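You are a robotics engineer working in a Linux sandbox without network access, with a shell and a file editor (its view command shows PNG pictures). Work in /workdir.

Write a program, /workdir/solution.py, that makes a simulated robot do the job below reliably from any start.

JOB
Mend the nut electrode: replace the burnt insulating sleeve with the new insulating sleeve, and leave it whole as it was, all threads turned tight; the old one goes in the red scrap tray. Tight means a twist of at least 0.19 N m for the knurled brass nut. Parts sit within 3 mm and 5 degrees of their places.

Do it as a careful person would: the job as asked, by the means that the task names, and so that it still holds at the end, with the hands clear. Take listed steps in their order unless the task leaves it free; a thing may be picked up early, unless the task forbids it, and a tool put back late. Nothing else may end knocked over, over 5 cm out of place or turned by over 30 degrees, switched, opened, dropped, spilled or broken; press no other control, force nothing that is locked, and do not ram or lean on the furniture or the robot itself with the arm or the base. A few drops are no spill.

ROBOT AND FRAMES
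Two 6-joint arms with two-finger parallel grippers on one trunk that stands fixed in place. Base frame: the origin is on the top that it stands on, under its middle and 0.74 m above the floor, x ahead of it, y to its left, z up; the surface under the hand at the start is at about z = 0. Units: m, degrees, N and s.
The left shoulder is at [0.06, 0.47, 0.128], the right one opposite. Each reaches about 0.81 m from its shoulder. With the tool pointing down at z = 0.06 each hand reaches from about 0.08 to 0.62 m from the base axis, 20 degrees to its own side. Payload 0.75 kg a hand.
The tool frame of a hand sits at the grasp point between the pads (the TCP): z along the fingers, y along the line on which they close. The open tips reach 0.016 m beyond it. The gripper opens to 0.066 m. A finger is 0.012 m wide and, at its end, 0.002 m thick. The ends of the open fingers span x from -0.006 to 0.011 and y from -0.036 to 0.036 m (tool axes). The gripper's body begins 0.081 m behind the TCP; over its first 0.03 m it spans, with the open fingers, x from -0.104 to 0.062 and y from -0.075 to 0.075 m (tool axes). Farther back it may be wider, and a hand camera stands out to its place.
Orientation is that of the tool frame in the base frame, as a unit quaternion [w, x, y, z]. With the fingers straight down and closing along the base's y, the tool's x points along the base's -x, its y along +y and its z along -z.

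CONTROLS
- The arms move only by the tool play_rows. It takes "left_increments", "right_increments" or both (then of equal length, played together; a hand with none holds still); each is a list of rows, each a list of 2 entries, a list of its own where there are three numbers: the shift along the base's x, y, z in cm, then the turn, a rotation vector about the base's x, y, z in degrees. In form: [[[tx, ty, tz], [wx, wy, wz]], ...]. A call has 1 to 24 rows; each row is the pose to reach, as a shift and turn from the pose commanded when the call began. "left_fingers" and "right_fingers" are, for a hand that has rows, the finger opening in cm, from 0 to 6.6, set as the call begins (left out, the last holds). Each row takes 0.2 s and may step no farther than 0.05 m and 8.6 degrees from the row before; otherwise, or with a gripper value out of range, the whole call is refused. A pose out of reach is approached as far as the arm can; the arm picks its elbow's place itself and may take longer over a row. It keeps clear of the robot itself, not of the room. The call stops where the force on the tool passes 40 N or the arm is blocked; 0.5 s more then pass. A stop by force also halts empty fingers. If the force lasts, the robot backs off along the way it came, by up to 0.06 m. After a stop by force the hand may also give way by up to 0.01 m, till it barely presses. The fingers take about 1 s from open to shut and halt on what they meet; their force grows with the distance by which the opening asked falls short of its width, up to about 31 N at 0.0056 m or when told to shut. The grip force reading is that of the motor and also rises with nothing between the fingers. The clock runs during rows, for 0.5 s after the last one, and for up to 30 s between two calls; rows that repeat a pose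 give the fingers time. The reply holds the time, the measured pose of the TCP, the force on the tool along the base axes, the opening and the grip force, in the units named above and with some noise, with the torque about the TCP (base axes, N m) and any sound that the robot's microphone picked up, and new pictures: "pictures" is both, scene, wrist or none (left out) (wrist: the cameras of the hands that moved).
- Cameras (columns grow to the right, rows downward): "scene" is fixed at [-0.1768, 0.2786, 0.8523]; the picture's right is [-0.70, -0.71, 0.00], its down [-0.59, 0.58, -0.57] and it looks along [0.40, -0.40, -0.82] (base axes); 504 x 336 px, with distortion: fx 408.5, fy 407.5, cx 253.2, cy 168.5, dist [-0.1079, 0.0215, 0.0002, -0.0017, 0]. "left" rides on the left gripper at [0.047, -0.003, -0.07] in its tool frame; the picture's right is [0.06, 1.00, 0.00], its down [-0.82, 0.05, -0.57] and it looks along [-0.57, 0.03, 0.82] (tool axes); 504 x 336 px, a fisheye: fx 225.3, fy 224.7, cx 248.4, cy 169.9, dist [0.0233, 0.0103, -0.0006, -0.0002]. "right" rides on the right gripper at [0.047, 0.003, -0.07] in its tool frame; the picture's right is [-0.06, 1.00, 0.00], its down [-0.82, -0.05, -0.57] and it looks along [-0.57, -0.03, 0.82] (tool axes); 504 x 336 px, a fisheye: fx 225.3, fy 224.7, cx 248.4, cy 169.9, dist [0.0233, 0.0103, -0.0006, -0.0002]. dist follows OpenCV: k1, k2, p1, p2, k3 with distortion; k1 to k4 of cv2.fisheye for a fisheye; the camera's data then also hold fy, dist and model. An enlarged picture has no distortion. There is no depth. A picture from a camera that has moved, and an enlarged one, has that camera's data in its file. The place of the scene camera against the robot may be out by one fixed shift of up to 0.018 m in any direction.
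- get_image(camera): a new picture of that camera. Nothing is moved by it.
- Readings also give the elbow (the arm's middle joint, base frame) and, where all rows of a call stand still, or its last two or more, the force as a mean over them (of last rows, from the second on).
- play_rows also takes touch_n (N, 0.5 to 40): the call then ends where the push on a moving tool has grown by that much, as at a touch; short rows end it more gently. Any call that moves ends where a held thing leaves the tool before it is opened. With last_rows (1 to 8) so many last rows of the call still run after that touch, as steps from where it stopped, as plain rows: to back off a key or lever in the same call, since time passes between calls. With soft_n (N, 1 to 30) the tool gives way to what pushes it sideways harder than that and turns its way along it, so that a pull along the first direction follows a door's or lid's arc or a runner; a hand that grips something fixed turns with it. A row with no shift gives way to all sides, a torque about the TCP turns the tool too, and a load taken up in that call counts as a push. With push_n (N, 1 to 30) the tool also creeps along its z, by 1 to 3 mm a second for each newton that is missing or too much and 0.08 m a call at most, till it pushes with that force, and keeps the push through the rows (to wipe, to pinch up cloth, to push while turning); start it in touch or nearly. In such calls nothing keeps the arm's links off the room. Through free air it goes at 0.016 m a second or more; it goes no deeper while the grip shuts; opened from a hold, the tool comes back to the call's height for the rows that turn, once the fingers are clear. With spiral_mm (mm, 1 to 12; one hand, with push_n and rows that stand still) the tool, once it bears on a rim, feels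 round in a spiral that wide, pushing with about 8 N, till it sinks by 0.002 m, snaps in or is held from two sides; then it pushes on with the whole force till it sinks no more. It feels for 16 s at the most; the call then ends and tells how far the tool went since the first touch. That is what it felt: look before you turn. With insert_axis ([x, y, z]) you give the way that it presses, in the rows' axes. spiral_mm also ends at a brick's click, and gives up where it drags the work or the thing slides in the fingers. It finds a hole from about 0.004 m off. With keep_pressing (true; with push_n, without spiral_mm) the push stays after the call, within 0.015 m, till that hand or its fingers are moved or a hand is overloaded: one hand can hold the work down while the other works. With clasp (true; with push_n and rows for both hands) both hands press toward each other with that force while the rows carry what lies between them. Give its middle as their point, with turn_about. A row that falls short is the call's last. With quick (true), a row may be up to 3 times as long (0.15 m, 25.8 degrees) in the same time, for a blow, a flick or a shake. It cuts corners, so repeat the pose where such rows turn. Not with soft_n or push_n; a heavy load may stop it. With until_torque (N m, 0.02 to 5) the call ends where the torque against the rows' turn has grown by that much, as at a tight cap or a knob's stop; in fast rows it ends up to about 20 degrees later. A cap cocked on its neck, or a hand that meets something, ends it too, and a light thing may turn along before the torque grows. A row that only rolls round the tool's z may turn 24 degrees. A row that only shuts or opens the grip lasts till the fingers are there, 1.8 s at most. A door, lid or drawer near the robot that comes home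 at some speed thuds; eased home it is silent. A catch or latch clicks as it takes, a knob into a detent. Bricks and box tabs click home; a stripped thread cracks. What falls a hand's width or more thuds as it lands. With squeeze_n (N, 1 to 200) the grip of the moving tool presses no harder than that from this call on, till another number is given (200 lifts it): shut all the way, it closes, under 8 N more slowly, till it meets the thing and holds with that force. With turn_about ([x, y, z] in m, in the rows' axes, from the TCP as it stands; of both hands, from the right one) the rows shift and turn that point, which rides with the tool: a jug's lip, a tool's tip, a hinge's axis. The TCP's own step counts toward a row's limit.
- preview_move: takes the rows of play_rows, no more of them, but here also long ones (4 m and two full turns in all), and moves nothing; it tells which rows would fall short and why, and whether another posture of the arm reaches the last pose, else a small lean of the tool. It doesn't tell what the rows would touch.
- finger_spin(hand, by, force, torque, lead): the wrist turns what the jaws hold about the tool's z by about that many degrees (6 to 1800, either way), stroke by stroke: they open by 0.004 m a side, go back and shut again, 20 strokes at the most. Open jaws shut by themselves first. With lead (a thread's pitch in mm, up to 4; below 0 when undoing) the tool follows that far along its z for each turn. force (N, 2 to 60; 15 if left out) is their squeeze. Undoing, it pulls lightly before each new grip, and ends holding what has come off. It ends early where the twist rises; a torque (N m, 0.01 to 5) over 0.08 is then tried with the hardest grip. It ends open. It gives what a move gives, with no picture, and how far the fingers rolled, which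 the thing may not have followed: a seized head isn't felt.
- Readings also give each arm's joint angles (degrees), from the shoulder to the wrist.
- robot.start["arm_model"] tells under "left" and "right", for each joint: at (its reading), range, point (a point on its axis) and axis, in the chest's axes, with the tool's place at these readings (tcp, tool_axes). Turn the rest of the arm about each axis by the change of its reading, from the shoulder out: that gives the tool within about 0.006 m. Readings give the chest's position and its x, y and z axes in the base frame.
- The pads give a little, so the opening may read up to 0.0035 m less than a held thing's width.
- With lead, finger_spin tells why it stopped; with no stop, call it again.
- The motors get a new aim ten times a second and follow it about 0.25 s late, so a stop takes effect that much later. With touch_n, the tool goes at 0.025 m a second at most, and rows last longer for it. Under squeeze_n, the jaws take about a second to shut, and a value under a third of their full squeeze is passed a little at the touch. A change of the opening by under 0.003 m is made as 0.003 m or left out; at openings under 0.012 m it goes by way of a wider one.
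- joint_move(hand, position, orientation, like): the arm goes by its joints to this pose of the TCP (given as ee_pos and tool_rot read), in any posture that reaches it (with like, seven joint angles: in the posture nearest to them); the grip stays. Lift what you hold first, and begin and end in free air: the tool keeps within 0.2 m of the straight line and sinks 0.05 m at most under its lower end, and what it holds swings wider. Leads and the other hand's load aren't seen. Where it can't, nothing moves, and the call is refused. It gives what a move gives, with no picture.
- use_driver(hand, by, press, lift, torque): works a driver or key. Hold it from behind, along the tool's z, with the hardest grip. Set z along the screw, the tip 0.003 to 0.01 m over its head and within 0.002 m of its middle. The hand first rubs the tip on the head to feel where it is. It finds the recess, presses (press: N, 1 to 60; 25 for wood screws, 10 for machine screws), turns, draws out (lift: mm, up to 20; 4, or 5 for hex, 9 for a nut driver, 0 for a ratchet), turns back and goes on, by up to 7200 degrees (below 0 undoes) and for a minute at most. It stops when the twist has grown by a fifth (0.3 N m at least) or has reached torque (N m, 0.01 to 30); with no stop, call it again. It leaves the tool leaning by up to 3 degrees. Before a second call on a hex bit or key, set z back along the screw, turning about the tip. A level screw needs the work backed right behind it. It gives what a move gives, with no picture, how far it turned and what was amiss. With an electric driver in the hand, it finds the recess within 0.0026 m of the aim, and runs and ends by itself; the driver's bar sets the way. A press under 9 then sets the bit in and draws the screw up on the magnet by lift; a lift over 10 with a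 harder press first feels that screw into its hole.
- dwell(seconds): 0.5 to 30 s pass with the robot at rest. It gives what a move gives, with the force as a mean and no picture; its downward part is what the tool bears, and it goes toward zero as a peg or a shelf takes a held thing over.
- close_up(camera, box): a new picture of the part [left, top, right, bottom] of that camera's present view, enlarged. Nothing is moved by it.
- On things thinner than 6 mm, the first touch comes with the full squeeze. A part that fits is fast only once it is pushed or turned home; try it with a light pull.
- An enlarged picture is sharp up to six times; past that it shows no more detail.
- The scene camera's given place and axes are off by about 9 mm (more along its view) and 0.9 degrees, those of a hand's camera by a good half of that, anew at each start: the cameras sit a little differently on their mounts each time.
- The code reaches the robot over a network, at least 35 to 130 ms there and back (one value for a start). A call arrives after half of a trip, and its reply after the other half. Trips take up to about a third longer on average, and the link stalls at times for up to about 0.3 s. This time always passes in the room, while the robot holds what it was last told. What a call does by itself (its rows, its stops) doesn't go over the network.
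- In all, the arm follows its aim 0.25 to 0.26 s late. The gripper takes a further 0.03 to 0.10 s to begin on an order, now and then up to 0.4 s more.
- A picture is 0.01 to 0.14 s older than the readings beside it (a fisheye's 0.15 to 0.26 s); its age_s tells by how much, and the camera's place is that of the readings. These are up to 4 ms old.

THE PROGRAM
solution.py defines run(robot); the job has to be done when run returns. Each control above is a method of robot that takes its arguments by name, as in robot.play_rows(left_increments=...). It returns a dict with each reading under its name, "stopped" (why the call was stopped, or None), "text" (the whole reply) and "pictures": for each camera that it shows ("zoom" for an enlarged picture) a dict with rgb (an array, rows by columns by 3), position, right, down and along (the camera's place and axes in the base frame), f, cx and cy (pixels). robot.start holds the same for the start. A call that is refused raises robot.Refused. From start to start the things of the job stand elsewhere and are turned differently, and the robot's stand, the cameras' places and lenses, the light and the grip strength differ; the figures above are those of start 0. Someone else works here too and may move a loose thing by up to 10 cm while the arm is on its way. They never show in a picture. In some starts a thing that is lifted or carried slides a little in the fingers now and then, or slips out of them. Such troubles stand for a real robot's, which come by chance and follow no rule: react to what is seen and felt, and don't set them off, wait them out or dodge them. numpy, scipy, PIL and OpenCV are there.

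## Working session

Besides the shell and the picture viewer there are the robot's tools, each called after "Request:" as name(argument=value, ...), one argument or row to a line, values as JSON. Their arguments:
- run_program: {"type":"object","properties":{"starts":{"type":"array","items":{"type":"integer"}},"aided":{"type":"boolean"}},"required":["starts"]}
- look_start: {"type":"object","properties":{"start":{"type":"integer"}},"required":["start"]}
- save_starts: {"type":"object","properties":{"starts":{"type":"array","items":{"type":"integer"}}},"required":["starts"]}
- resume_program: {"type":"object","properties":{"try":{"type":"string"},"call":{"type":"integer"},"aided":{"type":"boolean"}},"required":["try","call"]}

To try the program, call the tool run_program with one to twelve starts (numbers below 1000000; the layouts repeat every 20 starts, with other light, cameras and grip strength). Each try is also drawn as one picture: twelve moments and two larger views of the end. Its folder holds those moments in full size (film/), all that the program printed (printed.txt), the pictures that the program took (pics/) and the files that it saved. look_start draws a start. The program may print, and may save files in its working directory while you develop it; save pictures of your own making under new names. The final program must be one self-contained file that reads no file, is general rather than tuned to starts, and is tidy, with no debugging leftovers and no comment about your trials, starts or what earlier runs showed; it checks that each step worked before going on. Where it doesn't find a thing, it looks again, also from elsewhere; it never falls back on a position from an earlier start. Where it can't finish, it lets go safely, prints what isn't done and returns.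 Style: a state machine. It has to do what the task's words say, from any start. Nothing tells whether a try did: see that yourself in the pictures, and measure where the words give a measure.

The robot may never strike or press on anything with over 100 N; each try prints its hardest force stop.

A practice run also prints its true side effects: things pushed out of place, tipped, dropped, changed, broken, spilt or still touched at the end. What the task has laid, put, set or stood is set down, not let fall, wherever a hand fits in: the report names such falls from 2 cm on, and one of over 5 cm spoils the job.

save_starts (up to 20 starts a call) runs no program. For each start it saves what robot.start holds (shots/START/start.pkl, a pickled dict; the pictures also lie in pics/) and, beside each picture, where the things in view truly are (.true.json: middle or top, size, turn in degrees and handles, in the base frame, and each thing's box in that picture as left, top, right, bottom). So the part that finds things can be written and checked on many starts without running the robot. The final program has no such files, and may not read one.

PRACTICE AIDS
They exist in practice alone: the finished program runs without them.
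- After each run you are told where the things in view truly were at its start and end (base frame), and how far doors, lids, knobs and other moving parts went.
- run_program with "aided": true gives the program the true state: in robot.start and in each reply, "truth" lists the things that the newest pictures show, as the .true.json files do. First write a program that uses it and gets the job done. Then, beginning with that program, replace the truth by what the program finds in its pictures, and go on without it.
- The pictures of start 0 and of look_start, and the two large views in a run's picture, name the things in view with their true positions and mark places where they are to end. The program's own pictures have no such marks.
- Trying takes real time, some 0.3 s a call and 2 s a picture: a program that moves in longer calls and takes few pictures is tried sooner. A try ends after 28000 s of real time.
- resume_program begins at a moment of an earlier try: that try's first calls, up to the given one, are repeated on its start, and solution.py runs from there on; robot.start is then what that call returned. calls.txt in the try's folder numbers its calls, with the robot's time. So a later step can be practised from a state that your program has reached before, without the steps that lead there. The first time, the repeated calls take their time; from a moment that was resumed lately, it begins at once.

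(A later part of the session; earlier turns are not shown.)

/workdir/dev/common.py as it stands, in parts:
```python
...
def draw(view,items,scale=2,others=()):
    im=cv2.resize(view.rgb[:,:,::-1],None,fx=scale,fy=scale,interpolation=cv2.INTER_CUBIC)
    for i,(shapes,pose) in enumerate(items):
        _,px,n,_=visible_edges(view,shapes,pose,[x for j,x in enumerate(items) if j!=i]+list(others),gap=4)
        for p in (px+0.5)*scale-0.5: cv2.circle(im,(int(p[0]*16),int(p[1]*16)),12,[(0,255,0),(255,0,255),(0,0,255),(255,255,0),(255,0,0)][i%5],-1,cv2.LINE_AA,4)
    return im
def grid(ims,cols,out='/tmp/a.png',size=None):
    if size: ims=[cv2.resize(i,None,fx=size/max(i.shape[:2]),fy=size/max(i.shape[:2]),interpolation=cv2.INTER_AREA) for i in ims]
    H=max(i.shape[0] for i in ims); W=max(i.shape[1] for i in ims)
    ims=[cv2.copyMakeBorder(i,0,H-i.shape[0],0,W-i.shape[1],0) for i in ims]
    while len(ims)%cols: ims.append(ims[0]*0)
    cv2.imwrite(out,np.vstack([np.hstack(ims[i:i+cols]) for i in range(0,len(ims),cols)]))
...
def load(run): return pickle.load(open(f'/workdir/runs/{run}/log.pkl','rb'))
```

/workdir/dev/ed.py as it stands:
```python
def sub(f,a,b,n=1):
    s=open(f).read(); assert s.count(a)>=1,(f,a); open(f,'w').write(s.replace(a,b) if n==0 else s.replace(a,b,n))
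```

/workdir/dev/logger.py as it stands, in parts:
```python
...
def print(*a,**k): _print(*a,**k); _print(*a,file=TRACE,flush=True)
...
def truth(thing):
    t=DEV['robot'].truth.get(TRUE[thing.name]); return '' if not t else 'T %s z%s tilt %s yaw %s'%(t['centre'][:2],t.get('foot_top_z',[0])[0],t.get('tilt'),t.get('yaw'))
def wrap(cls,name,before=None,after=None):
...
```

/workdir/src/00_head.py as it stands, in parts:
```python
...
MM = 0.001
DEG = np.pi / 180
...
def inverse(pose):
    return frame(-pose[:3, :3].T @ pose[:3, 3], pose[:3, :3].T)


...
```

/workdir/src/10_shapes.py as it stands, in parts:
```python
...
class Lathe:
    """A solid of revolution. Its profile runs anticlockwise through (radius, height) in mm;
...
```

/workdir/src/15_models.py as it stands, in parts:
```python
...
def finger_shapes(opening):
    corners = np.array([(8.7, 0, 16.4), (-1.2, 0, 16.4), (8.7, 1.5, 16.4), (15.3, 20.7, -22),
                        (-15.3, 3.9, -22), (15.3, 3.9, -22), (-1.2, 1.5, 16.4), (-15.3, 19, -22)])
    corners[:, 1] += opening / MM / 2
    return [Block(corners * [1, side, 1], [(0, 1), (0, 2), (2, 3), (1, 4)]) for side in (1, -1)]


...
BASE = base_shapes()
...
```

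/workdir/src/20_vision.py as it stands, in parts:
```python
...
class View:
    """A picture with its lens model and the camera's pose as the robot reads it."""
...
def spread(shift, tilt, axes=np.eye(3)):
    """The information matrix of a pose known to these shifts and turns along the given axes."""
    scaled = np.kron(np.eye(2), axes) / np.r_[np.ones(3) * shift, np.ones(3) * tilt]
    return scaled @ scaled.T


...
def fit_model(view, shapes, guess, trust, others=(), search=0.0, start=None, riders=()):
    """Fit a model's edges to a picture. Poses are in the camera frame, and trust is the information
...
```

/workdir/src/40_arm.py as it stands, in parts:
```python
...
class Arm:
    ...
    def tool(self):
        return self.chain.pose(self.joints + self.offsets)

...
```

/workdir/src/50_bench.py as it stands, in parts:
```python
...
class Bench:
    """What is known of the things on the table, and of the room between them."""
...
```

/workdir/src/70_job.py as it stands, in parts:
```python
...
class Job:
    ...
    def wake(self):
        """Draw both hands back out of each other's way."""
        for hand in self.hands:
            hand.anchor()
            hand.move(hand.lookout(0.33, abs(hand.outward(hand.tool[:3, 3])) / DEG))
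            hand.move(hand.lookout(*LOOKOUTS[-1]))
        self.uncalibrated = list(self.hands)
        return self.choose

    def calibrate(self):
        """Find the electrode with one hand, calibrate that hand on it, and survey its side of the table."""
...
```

```bash
cd /workdir && cat > dev/tr.sh <<'E'
#!/bin/sh
# tr.sh RUN FROM TO
awk -v a=$2 -v b=$3 '($1+0>=a && $1+0<=b) || ($1+0==0 && on){print} {if($1+0>0) on=($1+0>=a && $1+0<=b)}' /workdir/runs/$1/trace.txt | sed 's/; the commanded.*//; s/  */ /g' | cut -c1-170
E
chmod +x dev/tr.sh; dev/tr.sh 019_start13 42 300 | grep -v roll; python3 - <<'E'
exec(open('dev/common.py').read())
L=load('019_start13')
for i in range(195,206): print(i,L[i][0],[l for l in L[i][2]['text'].split('\n') if not l.startswith(('right','chest','time')) and ('pos' in l or not l.startswith('left_'))])
E
dev/tr.sh 019_start0 395 450
```

```text
 42 == take_off spatter ring t=74
 45 heading -79 twist 0 gap 14 room gap 92 at [150.19 17.46 80. ]
 47 plate left 0.95 [ 0.53 -0.37 0.06 -0.15 0.4 0.31] E [150.08 18.01]
 48 see spatter ring 0.97 [-0.49 0.38 0.53 -0.29 -0.31] at [149.59 18.39 80.53] T [0.15, 0.02] z0.08 tilt 0
 54 glide True 6 miss [ 0.86 -0.13 0.29] push 2.6
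 55 shut spatter ring 49.7 hold [ 3.23 0. 20.08] j [79.2 23.72 82.01 -0.12 73.99 -2.03]
 55 == lift_clear spatter ring t=92
 56 see spatter ring held 0.97 [-0.05 0.08 0.28 -0.3 -0.45] at [150.49 18.65 80.3 ] T [0.151, 0.02] z0.08 tilt 0
 65 glide True 9 miss [-0.01 0.4 0.01] push -3.2
 66 == park spatter ring t=103
 66 heading 172 twist 255 gap 13 room gap 104 at [100. 135. 0.]
 70 see spatter ring held 0.98 [ 0.02 -0.02 -0.02 -0.09 0.08] at [ 98.72 134.25 21.93] T [0.1, 0.137] z0.021 tilt 0
 76 glide False 6 miss [0.03 0.17 7.32] push 10.6
 80 see spatter ring 0.96 [ 0.08 -0.29 0.68 -0.26 -0.01] at [100.11 134.88 0.68] T [0.101, 0.138] z0.0 tilt 0
 80 == unscrew brass nut t=122
 84 plate left 0.95 [ 0.31 -0.14 0.06 -0.14 0.4 0.31] E [149.99 18.1 ]
 85 see brass nut 0.67 [-0.56 0.67 2.62 0. -0.14] at [149.43 18.78 62.62] T [0.15, 0.02] z0.06 tilt 0
 93 glide True 7 miss [-0.83 -0.26 0.25] push 1.4
 99 shut brass nut 43.3 hold [ 1.56 0. 20.24] j [ 79.02 23.99 85. 0.59 70.82 -160.12]
 102 glide False 1 miss [-0.94 -1.79 -6.9 ] push -9.6
 109 shut brass nut 43.3 hold [ 1.15 0. 20.59] j [ 78.92 23.59 85.31 0.79 70.39 -160.02]
 112 glide False 1 miss [-0.7 -0.32 -6.89] push -15.3
 116 shut brass nut 42.9 hold [-0.89 0. 23.05] j [ 78.66 23.46 84.76 1.11 70.73 -159.62]
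 119 glide False 1 miss [-0.77 -0.1 -6.9 ] push -12.2
 126 shut brass nut 43.1 hold [-0.31 0. 21.28] j [ 78.74 22.85 85.95 1.05 69.33 -159.85]
 129 glide False 1 miss [-0.81 -0.31 -6.39] push -16.0
 134 shut brass nut 43.1 hold [ 0.86 0. 20.53] j [ 78.98 23.08 85.74 0.63 69.85 -159.97]
 141 glide True 5 miss [ 0.29 0.19 -0.35] push -1.5
 141 == lift_clear brass nut t=223
 142 see brass nut held 0.74 [-0.15 -0.27 0.93 -0.51 0.64] at [150.13 18.02 74.29] T [0.151, 0.02] z0.073 tilt 0
 151 glide True 9 miss [ 0.05 0.72 -0.08] push -4.1
 152 == park brass nut t=234
 152 heading -77 twist 15 gap 23 room gap 135 at [ 50. 185. 0.]
 157 see brass nut held 0.73 [ 0.16 -0.82 -0.86 -0.16 -0.17] at [ 49.37 184.2 20.72] T [0.051, 0.187] z0.02 tilt 0
 163 glide False 6 miss [ 0.17 -0.28 7.39] push 19.1
 167 see brass nut 0.72 [-0.14 0.39 1.28 0.33 -0. ] at [ 50.02 185.11 1.28] T [0.052, 0.188] z0.0 tilt 0
 167 == take_off copper head t=256
 167 heading -79 twist -0 gap 18 room gap 93 at [149.99 18.1 70. ]
 171 plate left 0.91 [ 0.09 -0.07 -0.18 -0.42 0.27 0.25] E [148.64 19.07]
 172 see copper head 0.93 [ 1.02 0.61 0.26 0.21 -0.2 ] at [149.66 19.68 70.26] T [0.151, 0.021] z0.07 tilt 0
 180 glide True 8 miss [-0.17 0.31 -0.9 ] push 2.4
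 181 shut copper head 25.7 hold [ 2.86 0. 32.51] j [79.02 22.97 82.73 0.17 73.41 -3.2 ]
 181 == lift_clear copper head t=273
 182 see copper head held 0.88 [ 0.03 -0.17 0.31 0.18 -0.11] at [149.68 19.51 70.31] T [0.151, 0.021] z0.07 tilt 0
 195 glide True 13 miss [ 0.59 0.13 -0.57] push -3.6
 196 == park copper head t=288
 196 heading -152 twist -45 gap 33 room gap 198 at [-40. 135. 0.]
 197 ! ["left hand out of reach, approached as far as the arm can: row 9 (row 9: the arm would meet the robot's body; short by 0.012 m and 4.0 degrees)"]
park: the left hand was stopped: out of reach
 198 == recover copper head t=292
recover: it found no way there; nothing moved
 199 == recover copper head t=293
 200 == park copper head t=294
 200 heading -152 twist -45 gap 33 room gap 198 at [-40. 135. 0.]
 200 ! ["left hand out of reach, approached as far as the arm can: row 1 (row 1: the arm would meet the robot's body; short by 0.009 m and 4.0 degrees)"]
park: the left hand was stopped: out of reach
 201 == recover copper head t=295
recover: it found no way there; nothing moved
 202 == recover copper head t=296
 203 == park copper head t=297
 203 heading -152 twist -45 gap 33 room gap 198 at [-40. 135. 0.]
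 203 ! ["left hand out of reach, approached as far as the arm can: row 1 (row 1: the arm would meet the robot's body; short by 0.009 m and 4.0 degrees)"]
park: the left hand was stopped: out of reach
 204 == recover copper head t=299
recover: it found no way there; nothing moved
 205 == recover copper head t=300
 206 == park copper head t=301
 206 heading -152 twist -45 gap 33 room gap 198 at [-40. 135. 0.]
 206 ! ["left hand out of reach, approached as far as the arm can: row 1 (row 1: the arm would meet the robot's body; short by 0.01 m and 4.0 degrees)"]
park: the left hand was stopped: out of reach
 207 == finish copper head t=302
 207 == recover copper head t=302
finish: it found no way there; nothing moved
 208 == report copper head t=303
Not done: the new sleeve isn't fitted; the copper head isn't fitted; the brass nut isn't fitted; the spatter ring isn't fitted; the burnt sleeve isn't in the tray; the nu
real time 255
195 play_rows ['left_ee_pos: [0.1476, 0.0137, 0.1482]', "left joints allow a turn about the tool's z of: [170.0, -170.0]"]
196 play_rows ['left_ee_pos: [0.1474, 0.0133, 0.1699]', "left joints allow a turn about the tool's z of: [170.0, -170.0]"]
197 play_rows ['left_ee_pos: [0.1469, 0.0132, 0.2297]', "left joints allow a turn about the tool's z of: [170.0, -170.0]"]
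198 play_rows ['left_ee_pos: [0.0109, 0.0719, 0.2365]', "left hand out of reach, approached as far as the arm can: row 9 (row 9: the arm would meet the robot's body; short by 0.012 m and 4.0 degrees)", "left joints allow a turn about the tool's z of: [0.0, -200.0]"]
199 play_rows ['left_ee_pos: [0.0109, 0.072, 0.2364]', "left joints allow a turn about the tool's z of: [0.0, -200.0]"]
200 play_rows ['left_ee_pos: [0.0109, 0.0721, 0.2364]', "left joints allow a turn about the tool's z of: [0.0, -200.0]"]
201 play_rows ['left_ee_pos: [0.0109, 0.0722, 0.2364]', "left hand out of reach, approached as far as the arm can: row 1 (row 1: the arm would meet the robot's body; short by 0.009 m and 4.0 degrees)", "left joints allow a turn about the tool's z of: [0.0, -200.0]"]
202 play_rows ['left_ee_pos: [0.0109, 0.0723, 0.2364]', "left joints allow a turn about the tool's z of: [0.0, -200.0]"]
203 play_rows ['left_ee_pos: [0.0109, 0.0724, 0.2364]', "left joints allow a turn about the tool's z of: [0.0, -200.0]"]
204 play_rows ['left_ee_pos: [0.0109, 0.0724, 0.2363]', "left hand out of reach, approached as far as the arm can: row 1 (row 1: the arm would meet the robot's body; short by 0.009 m and 4.0 degrees)", "left joints allow a turn about the tool's z of: [0.0, -200.0]"]
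205 play_rows ['left_ee_pos: [0.0109, 0.0725, 0.2363]', "left joints allow a turn about the tool's z of: [0.0, -200.0]"]
 404 glide False 17 miss [0.86 0.12 6.08] push 8.7
 408 see copper head 0.82 [ 0.84 -0.15 -0.16 0.17 0.05] at [249.59 18.09 69.84] T [0.251, 0.02] z0.07 tilt 0
 408 == pick_up brass nut t=536
 408 heading -22 twist 45 gap 29 room gap 109 at [190.07 170.31 0. ]
 411 see brass nut 0.71 [-1.82 1. -0.07 0.24 0.25] at [188.25 171.31 -0.07] T [0.19, 0.172] z0.0 tilt 0
 420 glide True 9 miss [ 0.15 -0.42 0.45] push 3.1
 421 shut brass nut 43.2 hold [ 3.85 0. 21.04] j [ 67.33 8.68 122.02 -3.72 49.58 46.4 ]
 422 == fit brass nut t=553
 422 heading -67 twist -0 gap 2 room gap 94 at [248.76 18.24 66. ]
 425 plate left 0.94 [ 0.27 -0.06 0.09 0.02 0.04 0.05] E [248.78 18.23]
 426 see brass nut held 0.69 [ 0.09 -0.2 0.09 -0.19 0.09] at [246.92 18.78 138.55] T [0.248, 0.021] z0.138 tilt 0
 443 glide False 17 miss [-0.38 -0. 6.89] push 10.7
 447 see brass nut 0.54 [-0.08 -0.36 1.22 -0.51 -0.71] at [248.69 17.86 67.22] T [0.25, 0.02] z0.066 tilt 0
fit: the brass nut isn't where it should be
 447 == recover brass nut t=581
 448 == tighten brass nut t=582
```

View /workdir/runs/019_start13/film.png

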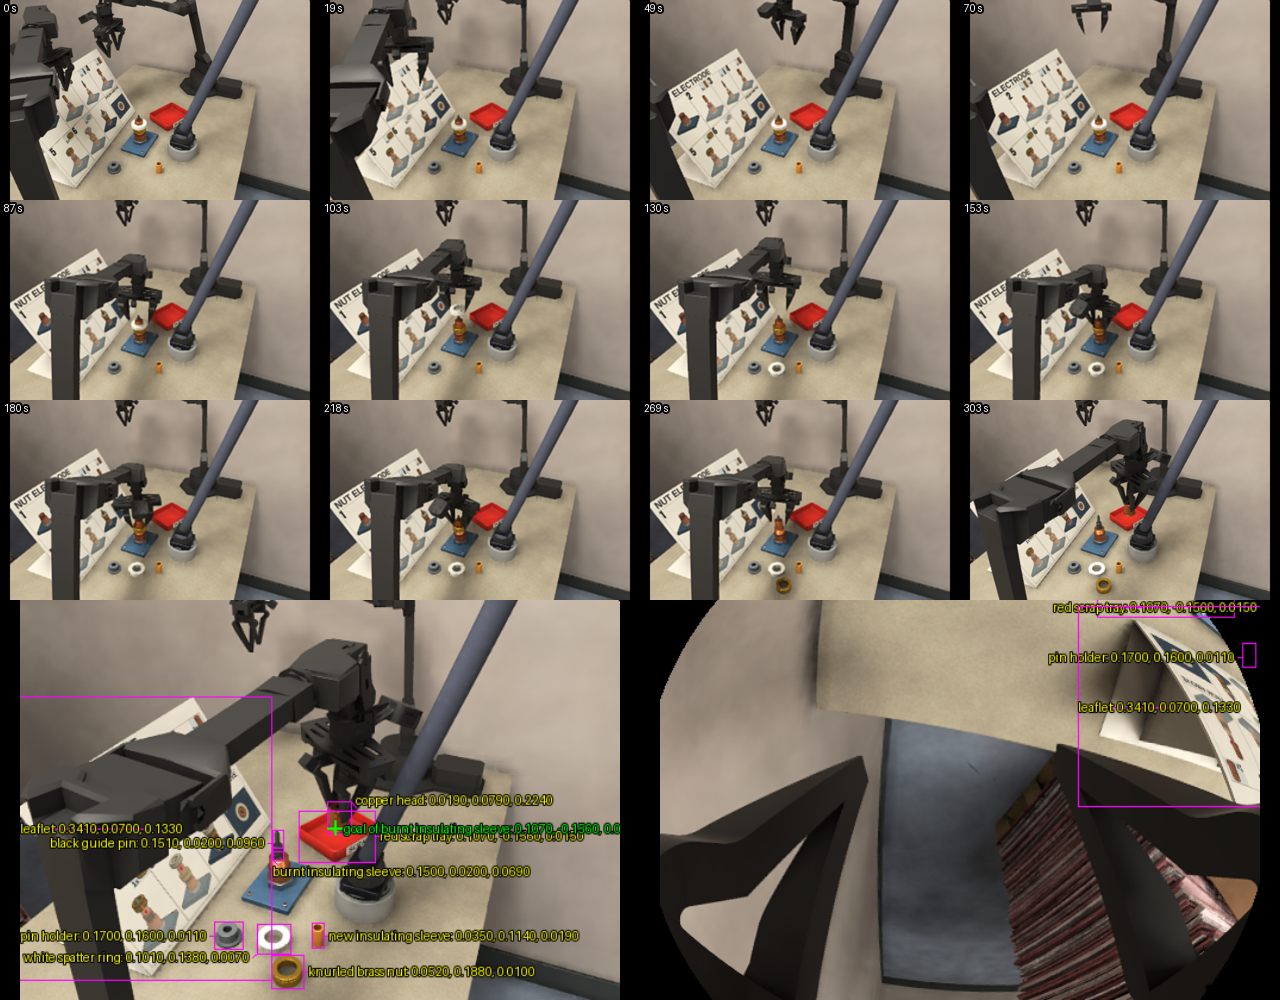

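```bash
cd /workdir && cat > dev/obs.py <<'E'
exec(open('/workdir/dev/common.py').read())
TRUE={'burnt sleeve':'burnt insulating sleeve','new sleeve':'new insulating sleeve','guide pin':'black guide pin','copper head':'copper head','brass nut':'knurled brass nut','spatter ring':'white spatter ring','pin holder':'pin holder','scrap tray':'red scrap tray'}
B=Bench(); TH={t.name:t for t in B.things}
def looks(runs,name):
    for run in runs:
        L=load(run); T={}
        for i,(n,k,r,pre) in enumerate(L):
            for t in r.get('truth',[]): T[t['name']]=t
            if n=='close_up' and pre['note'].get('look')==name:
                s=k['camera']; h=pre[s]; back=inverse(h['camera']); tool=inverse(h['mount'])
                others=[(TH[m].shapes,back@p) for m,p in pre['placed'].items() if m not in(name,'scrap tray')]+[(finger_shapes(h['opening']),tool),(BASE,back@pre['E'])]
                if h['load'] not in (None,name): others.append((TH[h['load']].shapes,tool@h['hold']))
                yield dict(run=run,i=i,view=View(r['pictures']['zoom']),guess0=pre['note']['guess'],back=back,others=others,held=h['load']==name,truth=T.get(TRUE[name]),state=pre['state'],h=h,E=pre['E'])
def runs(pat): return sorted(p.split('/')[-1] for p in glob.glob('/workdir/runs/'+pat) )
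E
cat > dev/v1.py <<'E'
exec(open('/workdir/dev/obs.py').read())
name=sys.argv[2]; ims=[]
for o in list(looks(runs(sys.argv[1]),name))[int(sys.argv[3])::int(sys.argv[4])][:12]:
    g=o['guess0'].copy(); g[2,3]=o['truth']['foot_top_z'][0]
    f=fit_model(o['view'],TH[name].shapes,o['back']@g,spread([4*MM,4*MM,.3*MM],1*DEG,o['back'][:3,:3]),o['others'],4*MM)
    im=draw(o['view'],[(TH[name].shapes,f.pose)],1,o['others']); cv2.putText(im,'%s %d %.2f'%(o['run'],o['i'],f.support),(5,15),0,0.5,(255,0,255)); ims.append(im)
grid(ims,4)
E
python3 dev/v1.py '019_start[0935]' 'brass nut' 0 2
```

```text
(no output)
```

View /tmp/a.png

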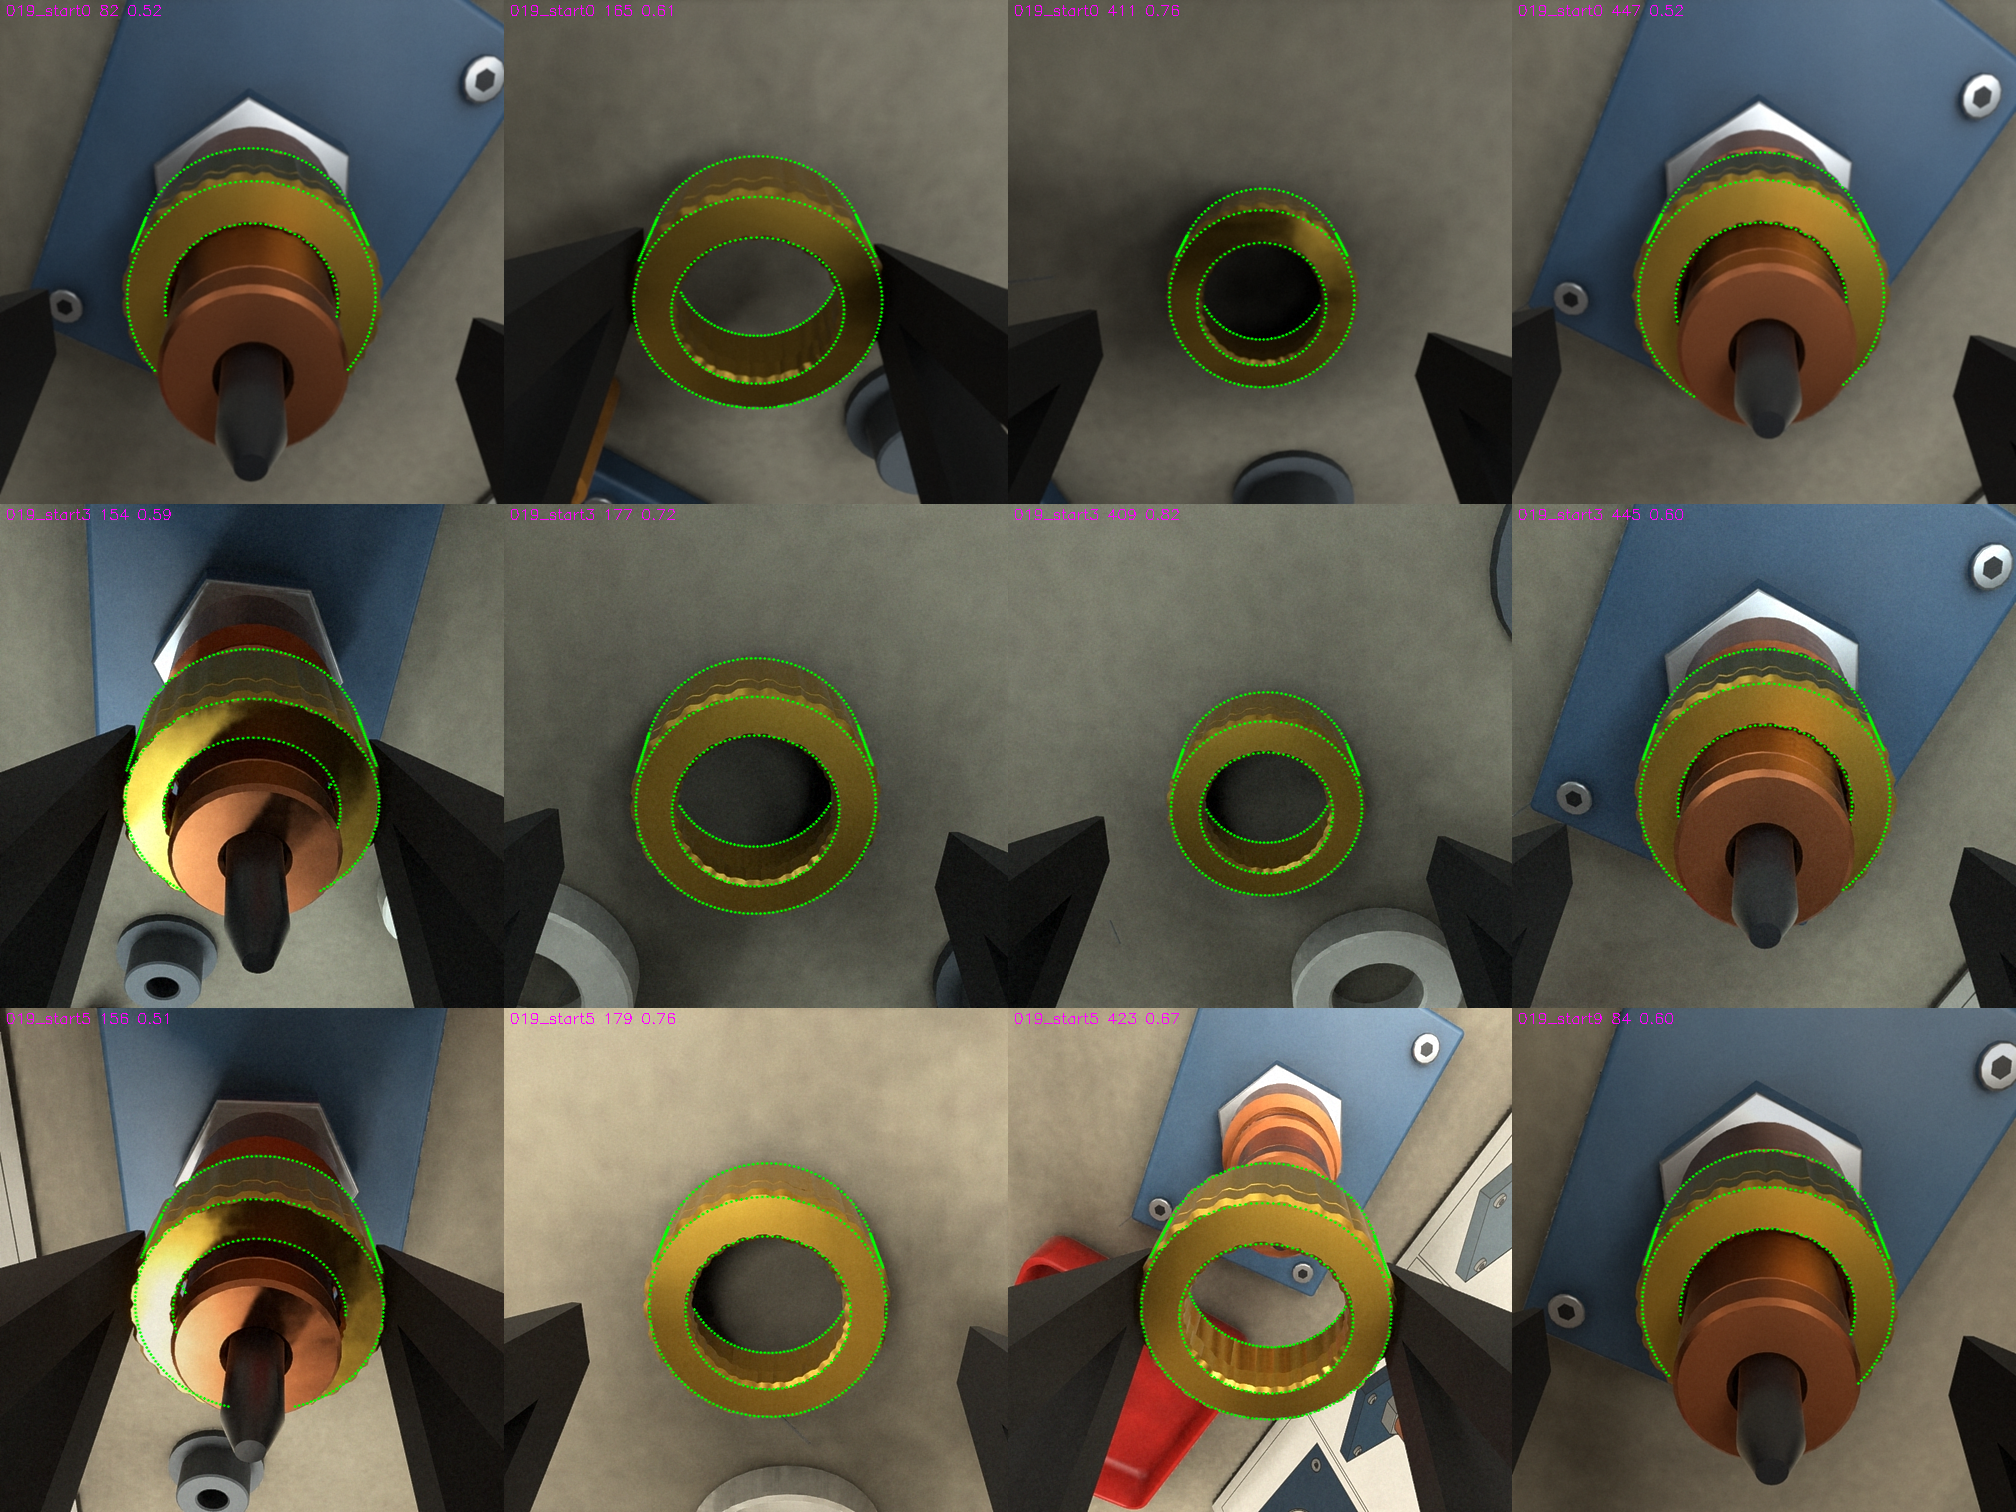

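```bash
cd /workdir && cat > dev/v2.py <<'E'
exec(open('/workdir/dev/obs.py').read())
name=sys.argv[2]
SPEC={'brass nut':(lambda P:[(P['a'],P['az']),(18.2,0,0),(21.2,0,0),(P['b'],P['bz']),(P['c'],18.6,0),(P['d'],P['dz']),(P['e'],P['ez']),(14.2,19.2,0),(14.2,13.5,0),(P['a'],13.5,0)],dict(a=17.2,az=.7,b=22,bz=.4,c=22,d=21.25,dz=20,e=14.85,ez=20),(6,5,4.5,4.5,4.5,4.5)),
'guide pin':(lambda P:[(0,0),(5,0,0),(P['a'],P['az']),(P['a'],20,0),(P['b'],P['bz']),(P['b'],P['cz']),(P['d'],P['cz'],0),(P['d'],P['dz'],0),(P['e'],P['ez']),(0,P['ez'])],dict(a=6,az=1,b=9,bz=20.2,cz=26,d=4.55,dz=49,e=2,ez=56),(5,4,3,2.5,2,2)),
'pin holder':(lambda P:[(0,0),(P['a'],0,0),(P['a'],P['az']),(P['b'],P['az']),(P['b'],P['bz']),(P['c'],P['cz']),(6.7,4,0),(0,4)],dict(a=22,az=3,b=15,bz=21.2,c=6.7,cz=21.2),(7,5,4,3,2.5,2,2)),
'copper head':(lambda P:[(9.9,0),(P['a'],P['az']),(P['a'],P['bz']),(P['c'],P['bz'],0),(P['c'],P['cz']),(P['d'],P['dz']),(P['e'],P['dz']),(5.5,33.3,0),(5.5,25,0),(9.9,25,0)],dict(a=16.3,az=.5,bz=3.3,c=13.6,cz=33.1,d=12.7,dz=34.1,e=5.8),(5,4,3,2.5,2,2)),
'spatter ring':(lambda P:[(14.1,1.2,0),(P['a'],0),(25.2,0,0),(P['b'],P['bz']),(P['b'],P['cz']),(25.2,P['dz'],0),(P['d'],P['dz']),(14.1,12.1,0)],dict(a=14.9,b=26,bz=.8,cz=12.3,d=15,dz=13.3),(5,4,3,2.5,2,2)),
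'new sleeve':(lambda P:[(6.5,0,0),(P['a'],P['az']),(P['a'],P['bz']),(P['c'],P['cz']),(6.5,37.3,0)],dict(a=9,az=.5,bz=37.4,c=7.1,cz=38),(5,4,3,2.5,2,2))}
SPEC['burnt sleeve']=SPEC['new sleeve']
prof,P,iters=SPEC[name]; obs=[]
for o in looks(runs(sys.argv[1]),name):
    if o['state'] in('calibrate','search') or not o['truth']: continue
    g=o['guess0'].copy(); z=o['truth']['foot_top_z'][0]
    if o['held'] and z>0.09 or 0.01<z<0.045: sz=1.2*MM
    else: sz=0.35*MM
    g[2,3]=z; o['trust']=spread([8*MM,8*MM,sz],(2 if o['held'] else .4)*DEG,o['back'][:3,:3]); o['guess']=o['back']@g
    f=fit_model(o['view'],TH[name].shapes,o['guess'],o['trust'],o['others'],8*MM); o['pose']=f.pose
    if f.support>0.4: obs.append(o)
print(len(obs))
P=calibrate(lambda P,o:[Lathe(prof(P))],P,list(P),obs,iters)
print([tuple(round(float(x),2) for x in p) for p in prof(P)])
ims=[]
for o in obs[::max(1,len(obs)//8)][:8]:
    im=draw(o['view'],[([Lathe(prof(P))],o['pose'])],1,o['others']); cv2.putText(im,'%s %d %.2f'%(o['run'],o['i'],o['support']),(5,15),0,0.5,(255,0,255)); ims.append(im)
grid(ims,4,'/tmp/%s.png'%name.replace(' ','_'))
E
for n in 'brass nut' 'guide pin' 'pin holder' 'copper head' 'spatter ring' 'new sleeve' 'burnt sleeve'; do echo $n; python3 dev/v2.py '019_*' "$n" | sed -n '1,2p;$!{h;d}' ; python3 dev/v2.py '019_*' "$n" | tail -3; done
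```

```text
brass nut
37
reach 6 support 0.575 min 0.432
reach 4.5 support 0.676 min 0.485
{'a': (16.88, 0.12), 'az': (1.8, 0.36), 'b': (22.27, 0.06), 'bz': (0.96, 0.31), 'c': (22.33, 0.06), 'd': (21.59, 0.06), 'dz': (19.99, 0.25), 'e': (14.95, 0.04), 'ez': (20.17, 0.25)}
[(16.88, 1.8), (18.2, 0.0, 0.0), (21.2, 0.0, 0.0), (22.27, 0.96), (22.33, 18.6, 0.0), (21.59, 19.99), (14.95, 20.17), (14.2, 19.2, 0.0), (14.2, 13.5, 0.0), (16.88, 13.5, 0.0)]
guide pin
28
reach 5 support 0.834 min 0.745
reach 2 support 0.948 min 0.897
{'a': (6.05, 0.03), 'az': (1.11, 0.48), 'b': (9.03, 0.03), 'bz': (19.79, 0.41), 'cz': (25.34, 0.39), 'd': (4.48, 0.01), 'dz': (49.73, 0.33), 'e': (2.01, 0.01), 'ez': (55.88, 0.31)}
[(0.0, 0.0), (5.0, 0.0, 0.0), (6.05, 1.11), (6.05, 20.0, 0.0), (9.03, 19.79), (9.03, 25.34), (4.48, 25.34, 0.0), (4.48, 49.73, 0.0), (2.01, 55.88), (0.0, 55.88)]
pin holder
7
reach 7 support 0.502 min 0.350
reach 2 support 0.644 min 0.440
{'a': (22.14, 0.09), 'az': (2.65, 0.62), 'b': (15.15, 0.06), 'bz': (21.82, 0.55), 'c': (6.69, 0.03), 'cz': (20.96, 0.55)}
[(0.0, 0.0), (22.14, 0.0, 0.0), (22.14, 2.65), (15.15, 2.65), (15.15, 21.82), (6.69, 20.96), (6.7, 4.0, 0.0), (0.0, 4.0)]
copper head
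30
reach 5 support 0.871 min 0.799
reach 2 support 0.920 min 0.843
{'a': (16.35, 0.02), 'az': (1.02, 0.08), 'bz': (3.24, 0.08), 'c': (13.59, 0.01), 'cz': (33.18, 0.07), 'd': (12.77, 0.01), 'dz': (34.11, 0.07), 'e': (5.8, 0.01)}
[(9.9, 0.0), (16.35, 1.02), (16.35, 3.24), (13.59, 3.24, 0.0), (13.59, 33.18), (12.77, 34.11), (5.8, 34.11), (5.5, 33.3, 0.0), (5.5, 25.0, 0.0), (9.9, 25.0, 0.0)]
spatter ring
33
reach 5 support 0.939 min 0.866
reach 2 support 0.966 min 0.876
{'a': (14.76, 0.17), 'b': (26.19, 0.08), 'bz': (1.07, 0.33), 'cz': (12.08, 0.3), 'd': (15.15, 0.05), 'dz': (13.06, 0.3)}
[(14.1, 1.2, 0.0), (14.76, 0.0), (25.2, 0.0, 0.0), (26.19, 1.07), (26.19, 12.08), (25.2, 13.06, 0.0), (15.15, 13.06), (14.1, 12.1, 0.0)]
new sleeve
14
reach 5 support 0.839 min 0.531
reach 2 support 0.943 min 0.647
{'a': (9.13, 0.04), 'az': (0.18, 0.56), 'bz': (36.57, 0.41), 'c': (7.26, 0.03), 'cz': (37.41, 0.41)}
[(6.5, 0.0, 0.0), (9.13, 0.18), (9.13, 36.57), (7.26, 37.41), (6.5, 37.3, 0.0)]
burnt sleeve
12
reach 5 support 0.589 min 0.370
reach 2 support 0.724 min 0.450
{'a': (9.01, 0.04), 'az': (0.75, 0.59), 'bz': (36.97, 0.42), 'c': (7.17, 0.04), 'cz': (37.88, 0.41)}
[(6.5, 0.0, 0.0), (9.01, 0.75), (9.01, 36.97), (7.17, 37.88), (6.5, 37.3, 0.0)]
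```

```bash
cd /workdir && python3 - <<'E'
import cv2,numpy as np
ims=[cv2.imread('/tmp/%s.png'%n) for n in ('pin_holder','burnt_sleeve')]
cv2.imwrite('/tmp/a.png',cv2.resize(np.vstack(ims),None,fx=.85,fy=.85,interpolation=cv2.INTER_AREA))
E
```

```text
(no output)
```

View /tmp/a.png

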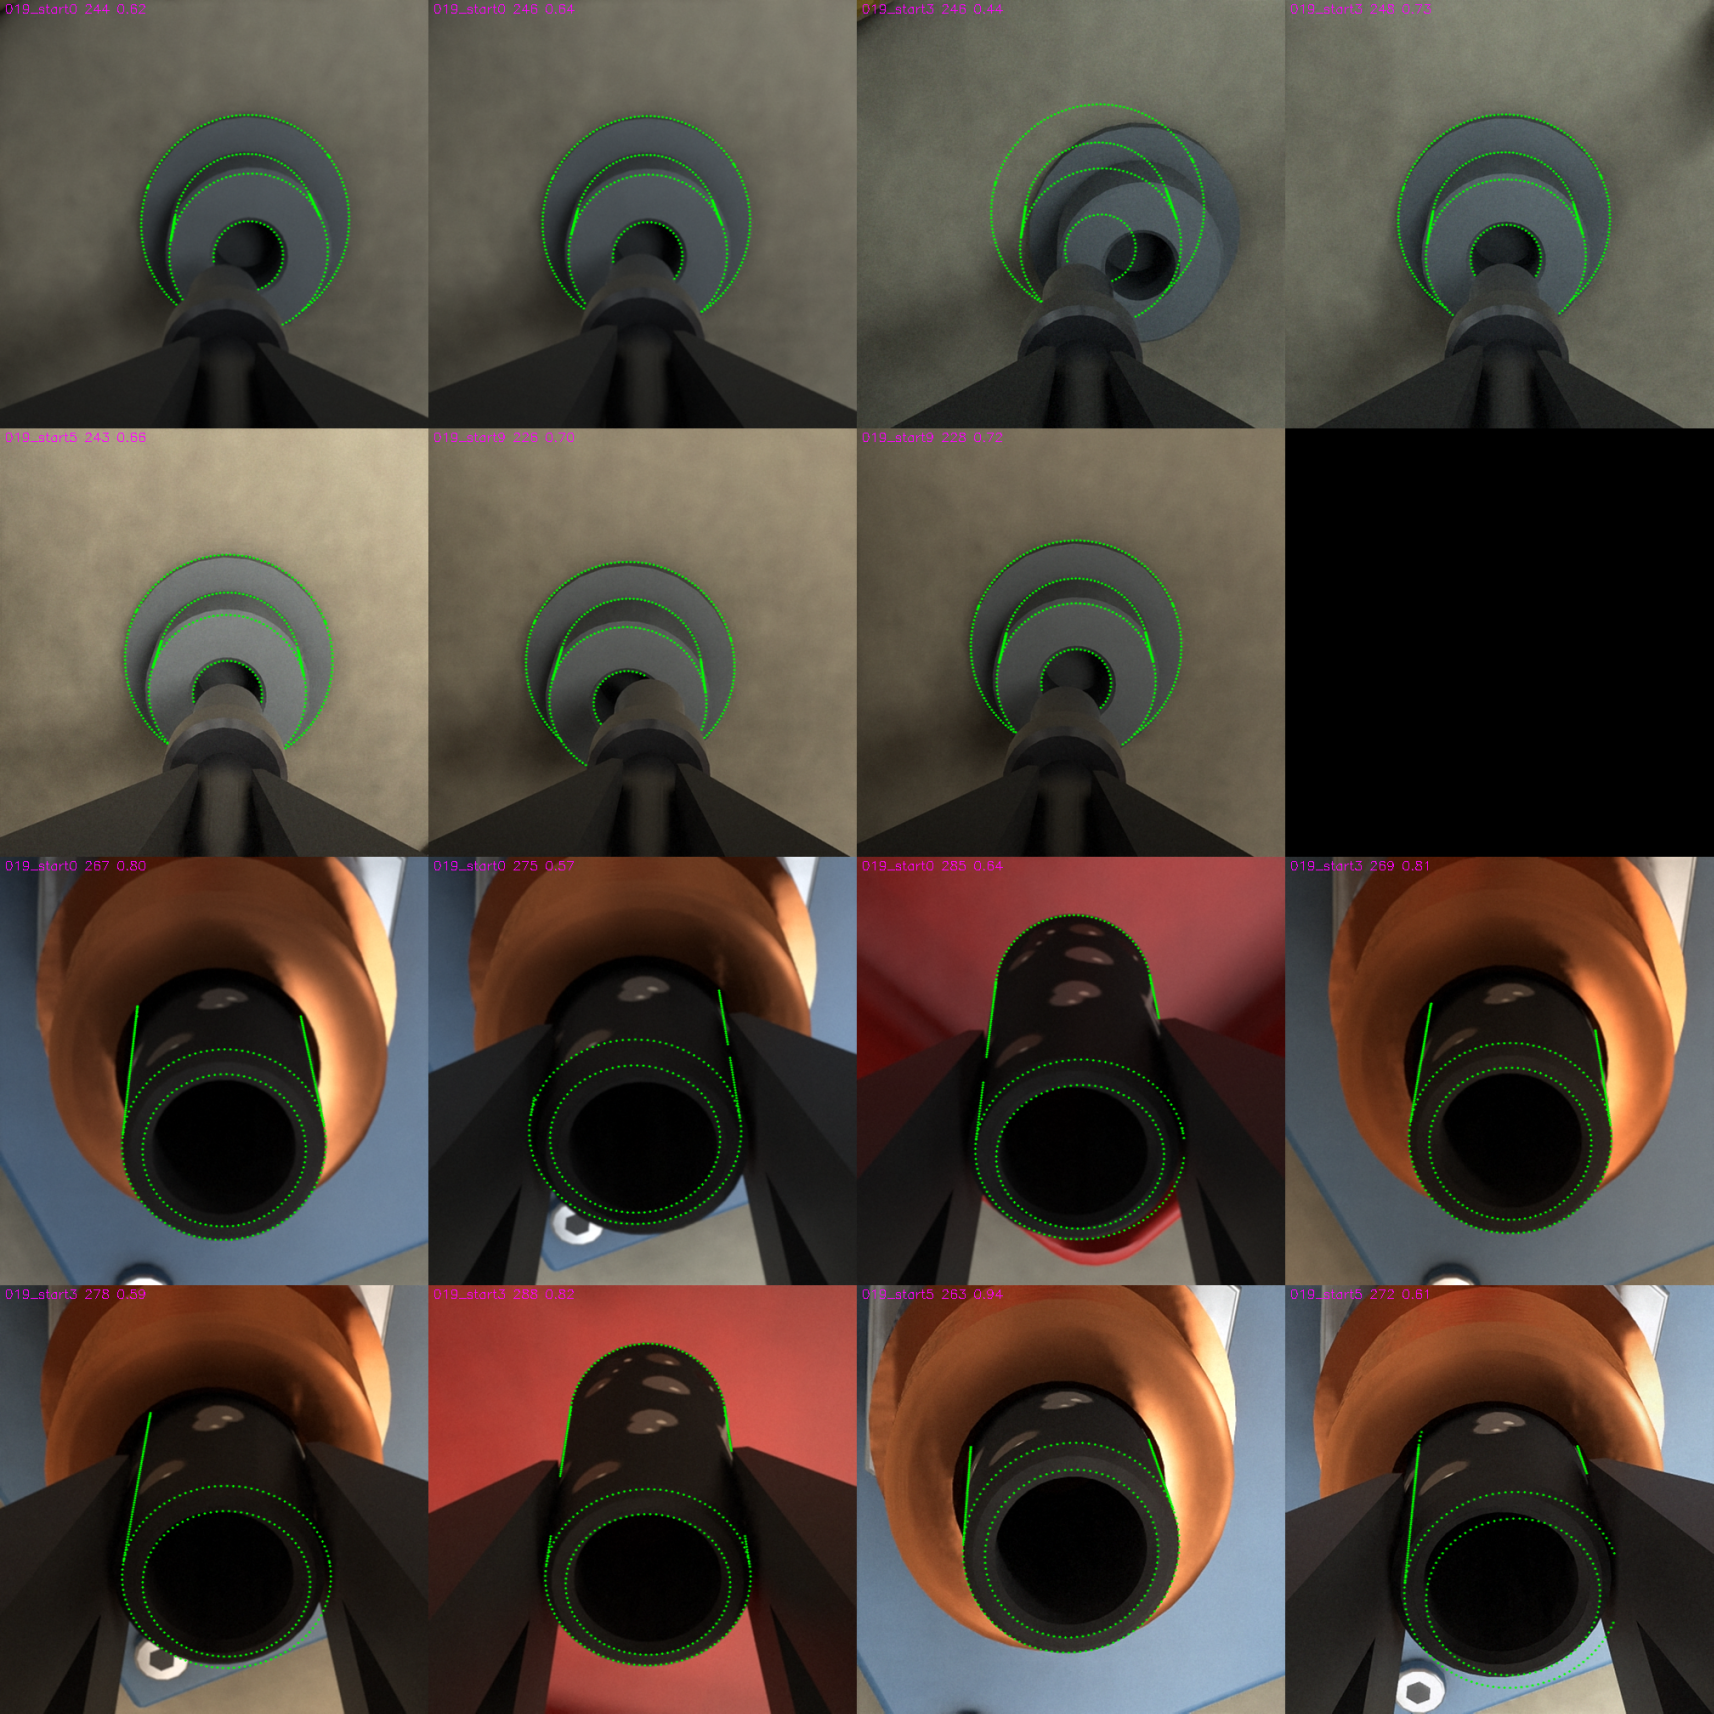

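```bash
cd /workdir && python3 - <<'E'
exec(open('dev/ed.py').read())
sub('dev/v2.py',"""[(0,0),(P['a'],0,0),(P['a'],P['az']),(P['b'],P['az']),(P['b'],P['bz']),(P['c'],P['cz']),(6.7,4,0),(0,4)],dict(a=22,az=3,b=15,bz=21.2,c=6.7,cz=21.2)""",
"""[(0,0),(P['a'],0),(P['a'],P['az']),(P['b'],P['az']),(P['b'],P['bz']),(P['c'],P['bz']),(P['c'],4,0),(0,4)],dict(a=22,az=3,b=15.8,bz=22,c=6.7)""")
sub('dev/v2.py',"SPEC['burnt sleeve']=SPEC['new sleeve']","SPEC['burnt sleeve']=(lambda P:[(6.5,0,0),(P['a'],P['az']),(P['a'],P['bz']),(8.2,38,0),(7.1,38,0),(P['c'],P['cz'])],dict(a=9,az=.5,bz=37,c=6.4,cz=37.3),(5,4,3,2.5,2,2))")
sub('dev/v2.py',"fit_model(o['view'],TH[name].shapes,","fit_model(o['view'],[Lathe(prof(P))],")
sub('dev/v2.py',"if o['state'] in('calibrate','search') or not o['truth']: continue","if not o['truth'] or (o['state'] in('calibrate','search') and name!='pin holder') or (name=='burnt sleeve' and o['state']=='lift_clear'): continue\n    if name=='pin holder' and o['state']!='holster': continue")
sub('dev/v2.py',"o['others'],8*MM)","o['others'],(12 if name=='pin holder' else 4 if name=='burnt sleeve' else 8)*MM)")
E
for n in 'pin holder' 'burnt sleeve'; do echo $n; python3 dev/v2.py '019_*' "$n" | tail -3; done; python3 - <<'E'
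import cv2,numpy as np
ims=[cv2.imread('/tmp/%s.png'%n)[:504] for n in ('pin_holder','burnt_sleeve')]
cv2.imwrite('/tmp/a.png',cv2.resize(np.vstack(ims),None,fx=.85,fy=.85,interpolation=cv2.INTER_AREA))
E
```

```text
pin holder
reach 2 support 0.947 min 0.873
{'a': (22.01, 0.03), 'az': (3.97, 0.11), 'b': (16.03, 0.02), 'bz': (20.32, 0.14), 'c': (6.71, 0.02)}
[(0.0, 0.0), (22.01, 0.0), (22.01, 3.97), (16.03, 3.97), (16.03, 20.32), (6.71, 20.32), (6.71, 4.0, 0.0), (0.0, 4.0)]
burnt sleeve
reach 2 support 0.898 min 0.760
{'a': (8.98, 0.05), 'az': (0.41, 0.65), 'bz': (37.25, 0.47), 'c': (6.32, 0.03), 'cz': (37.35, 0.47)}
[(6.5, 0.0, 0.0), (8.98, 0.41), (8.98, 37.25), (8.2, 38.0, 0.0), (7.1, 38.0, 0.0), (6.32, 37.35)]
```

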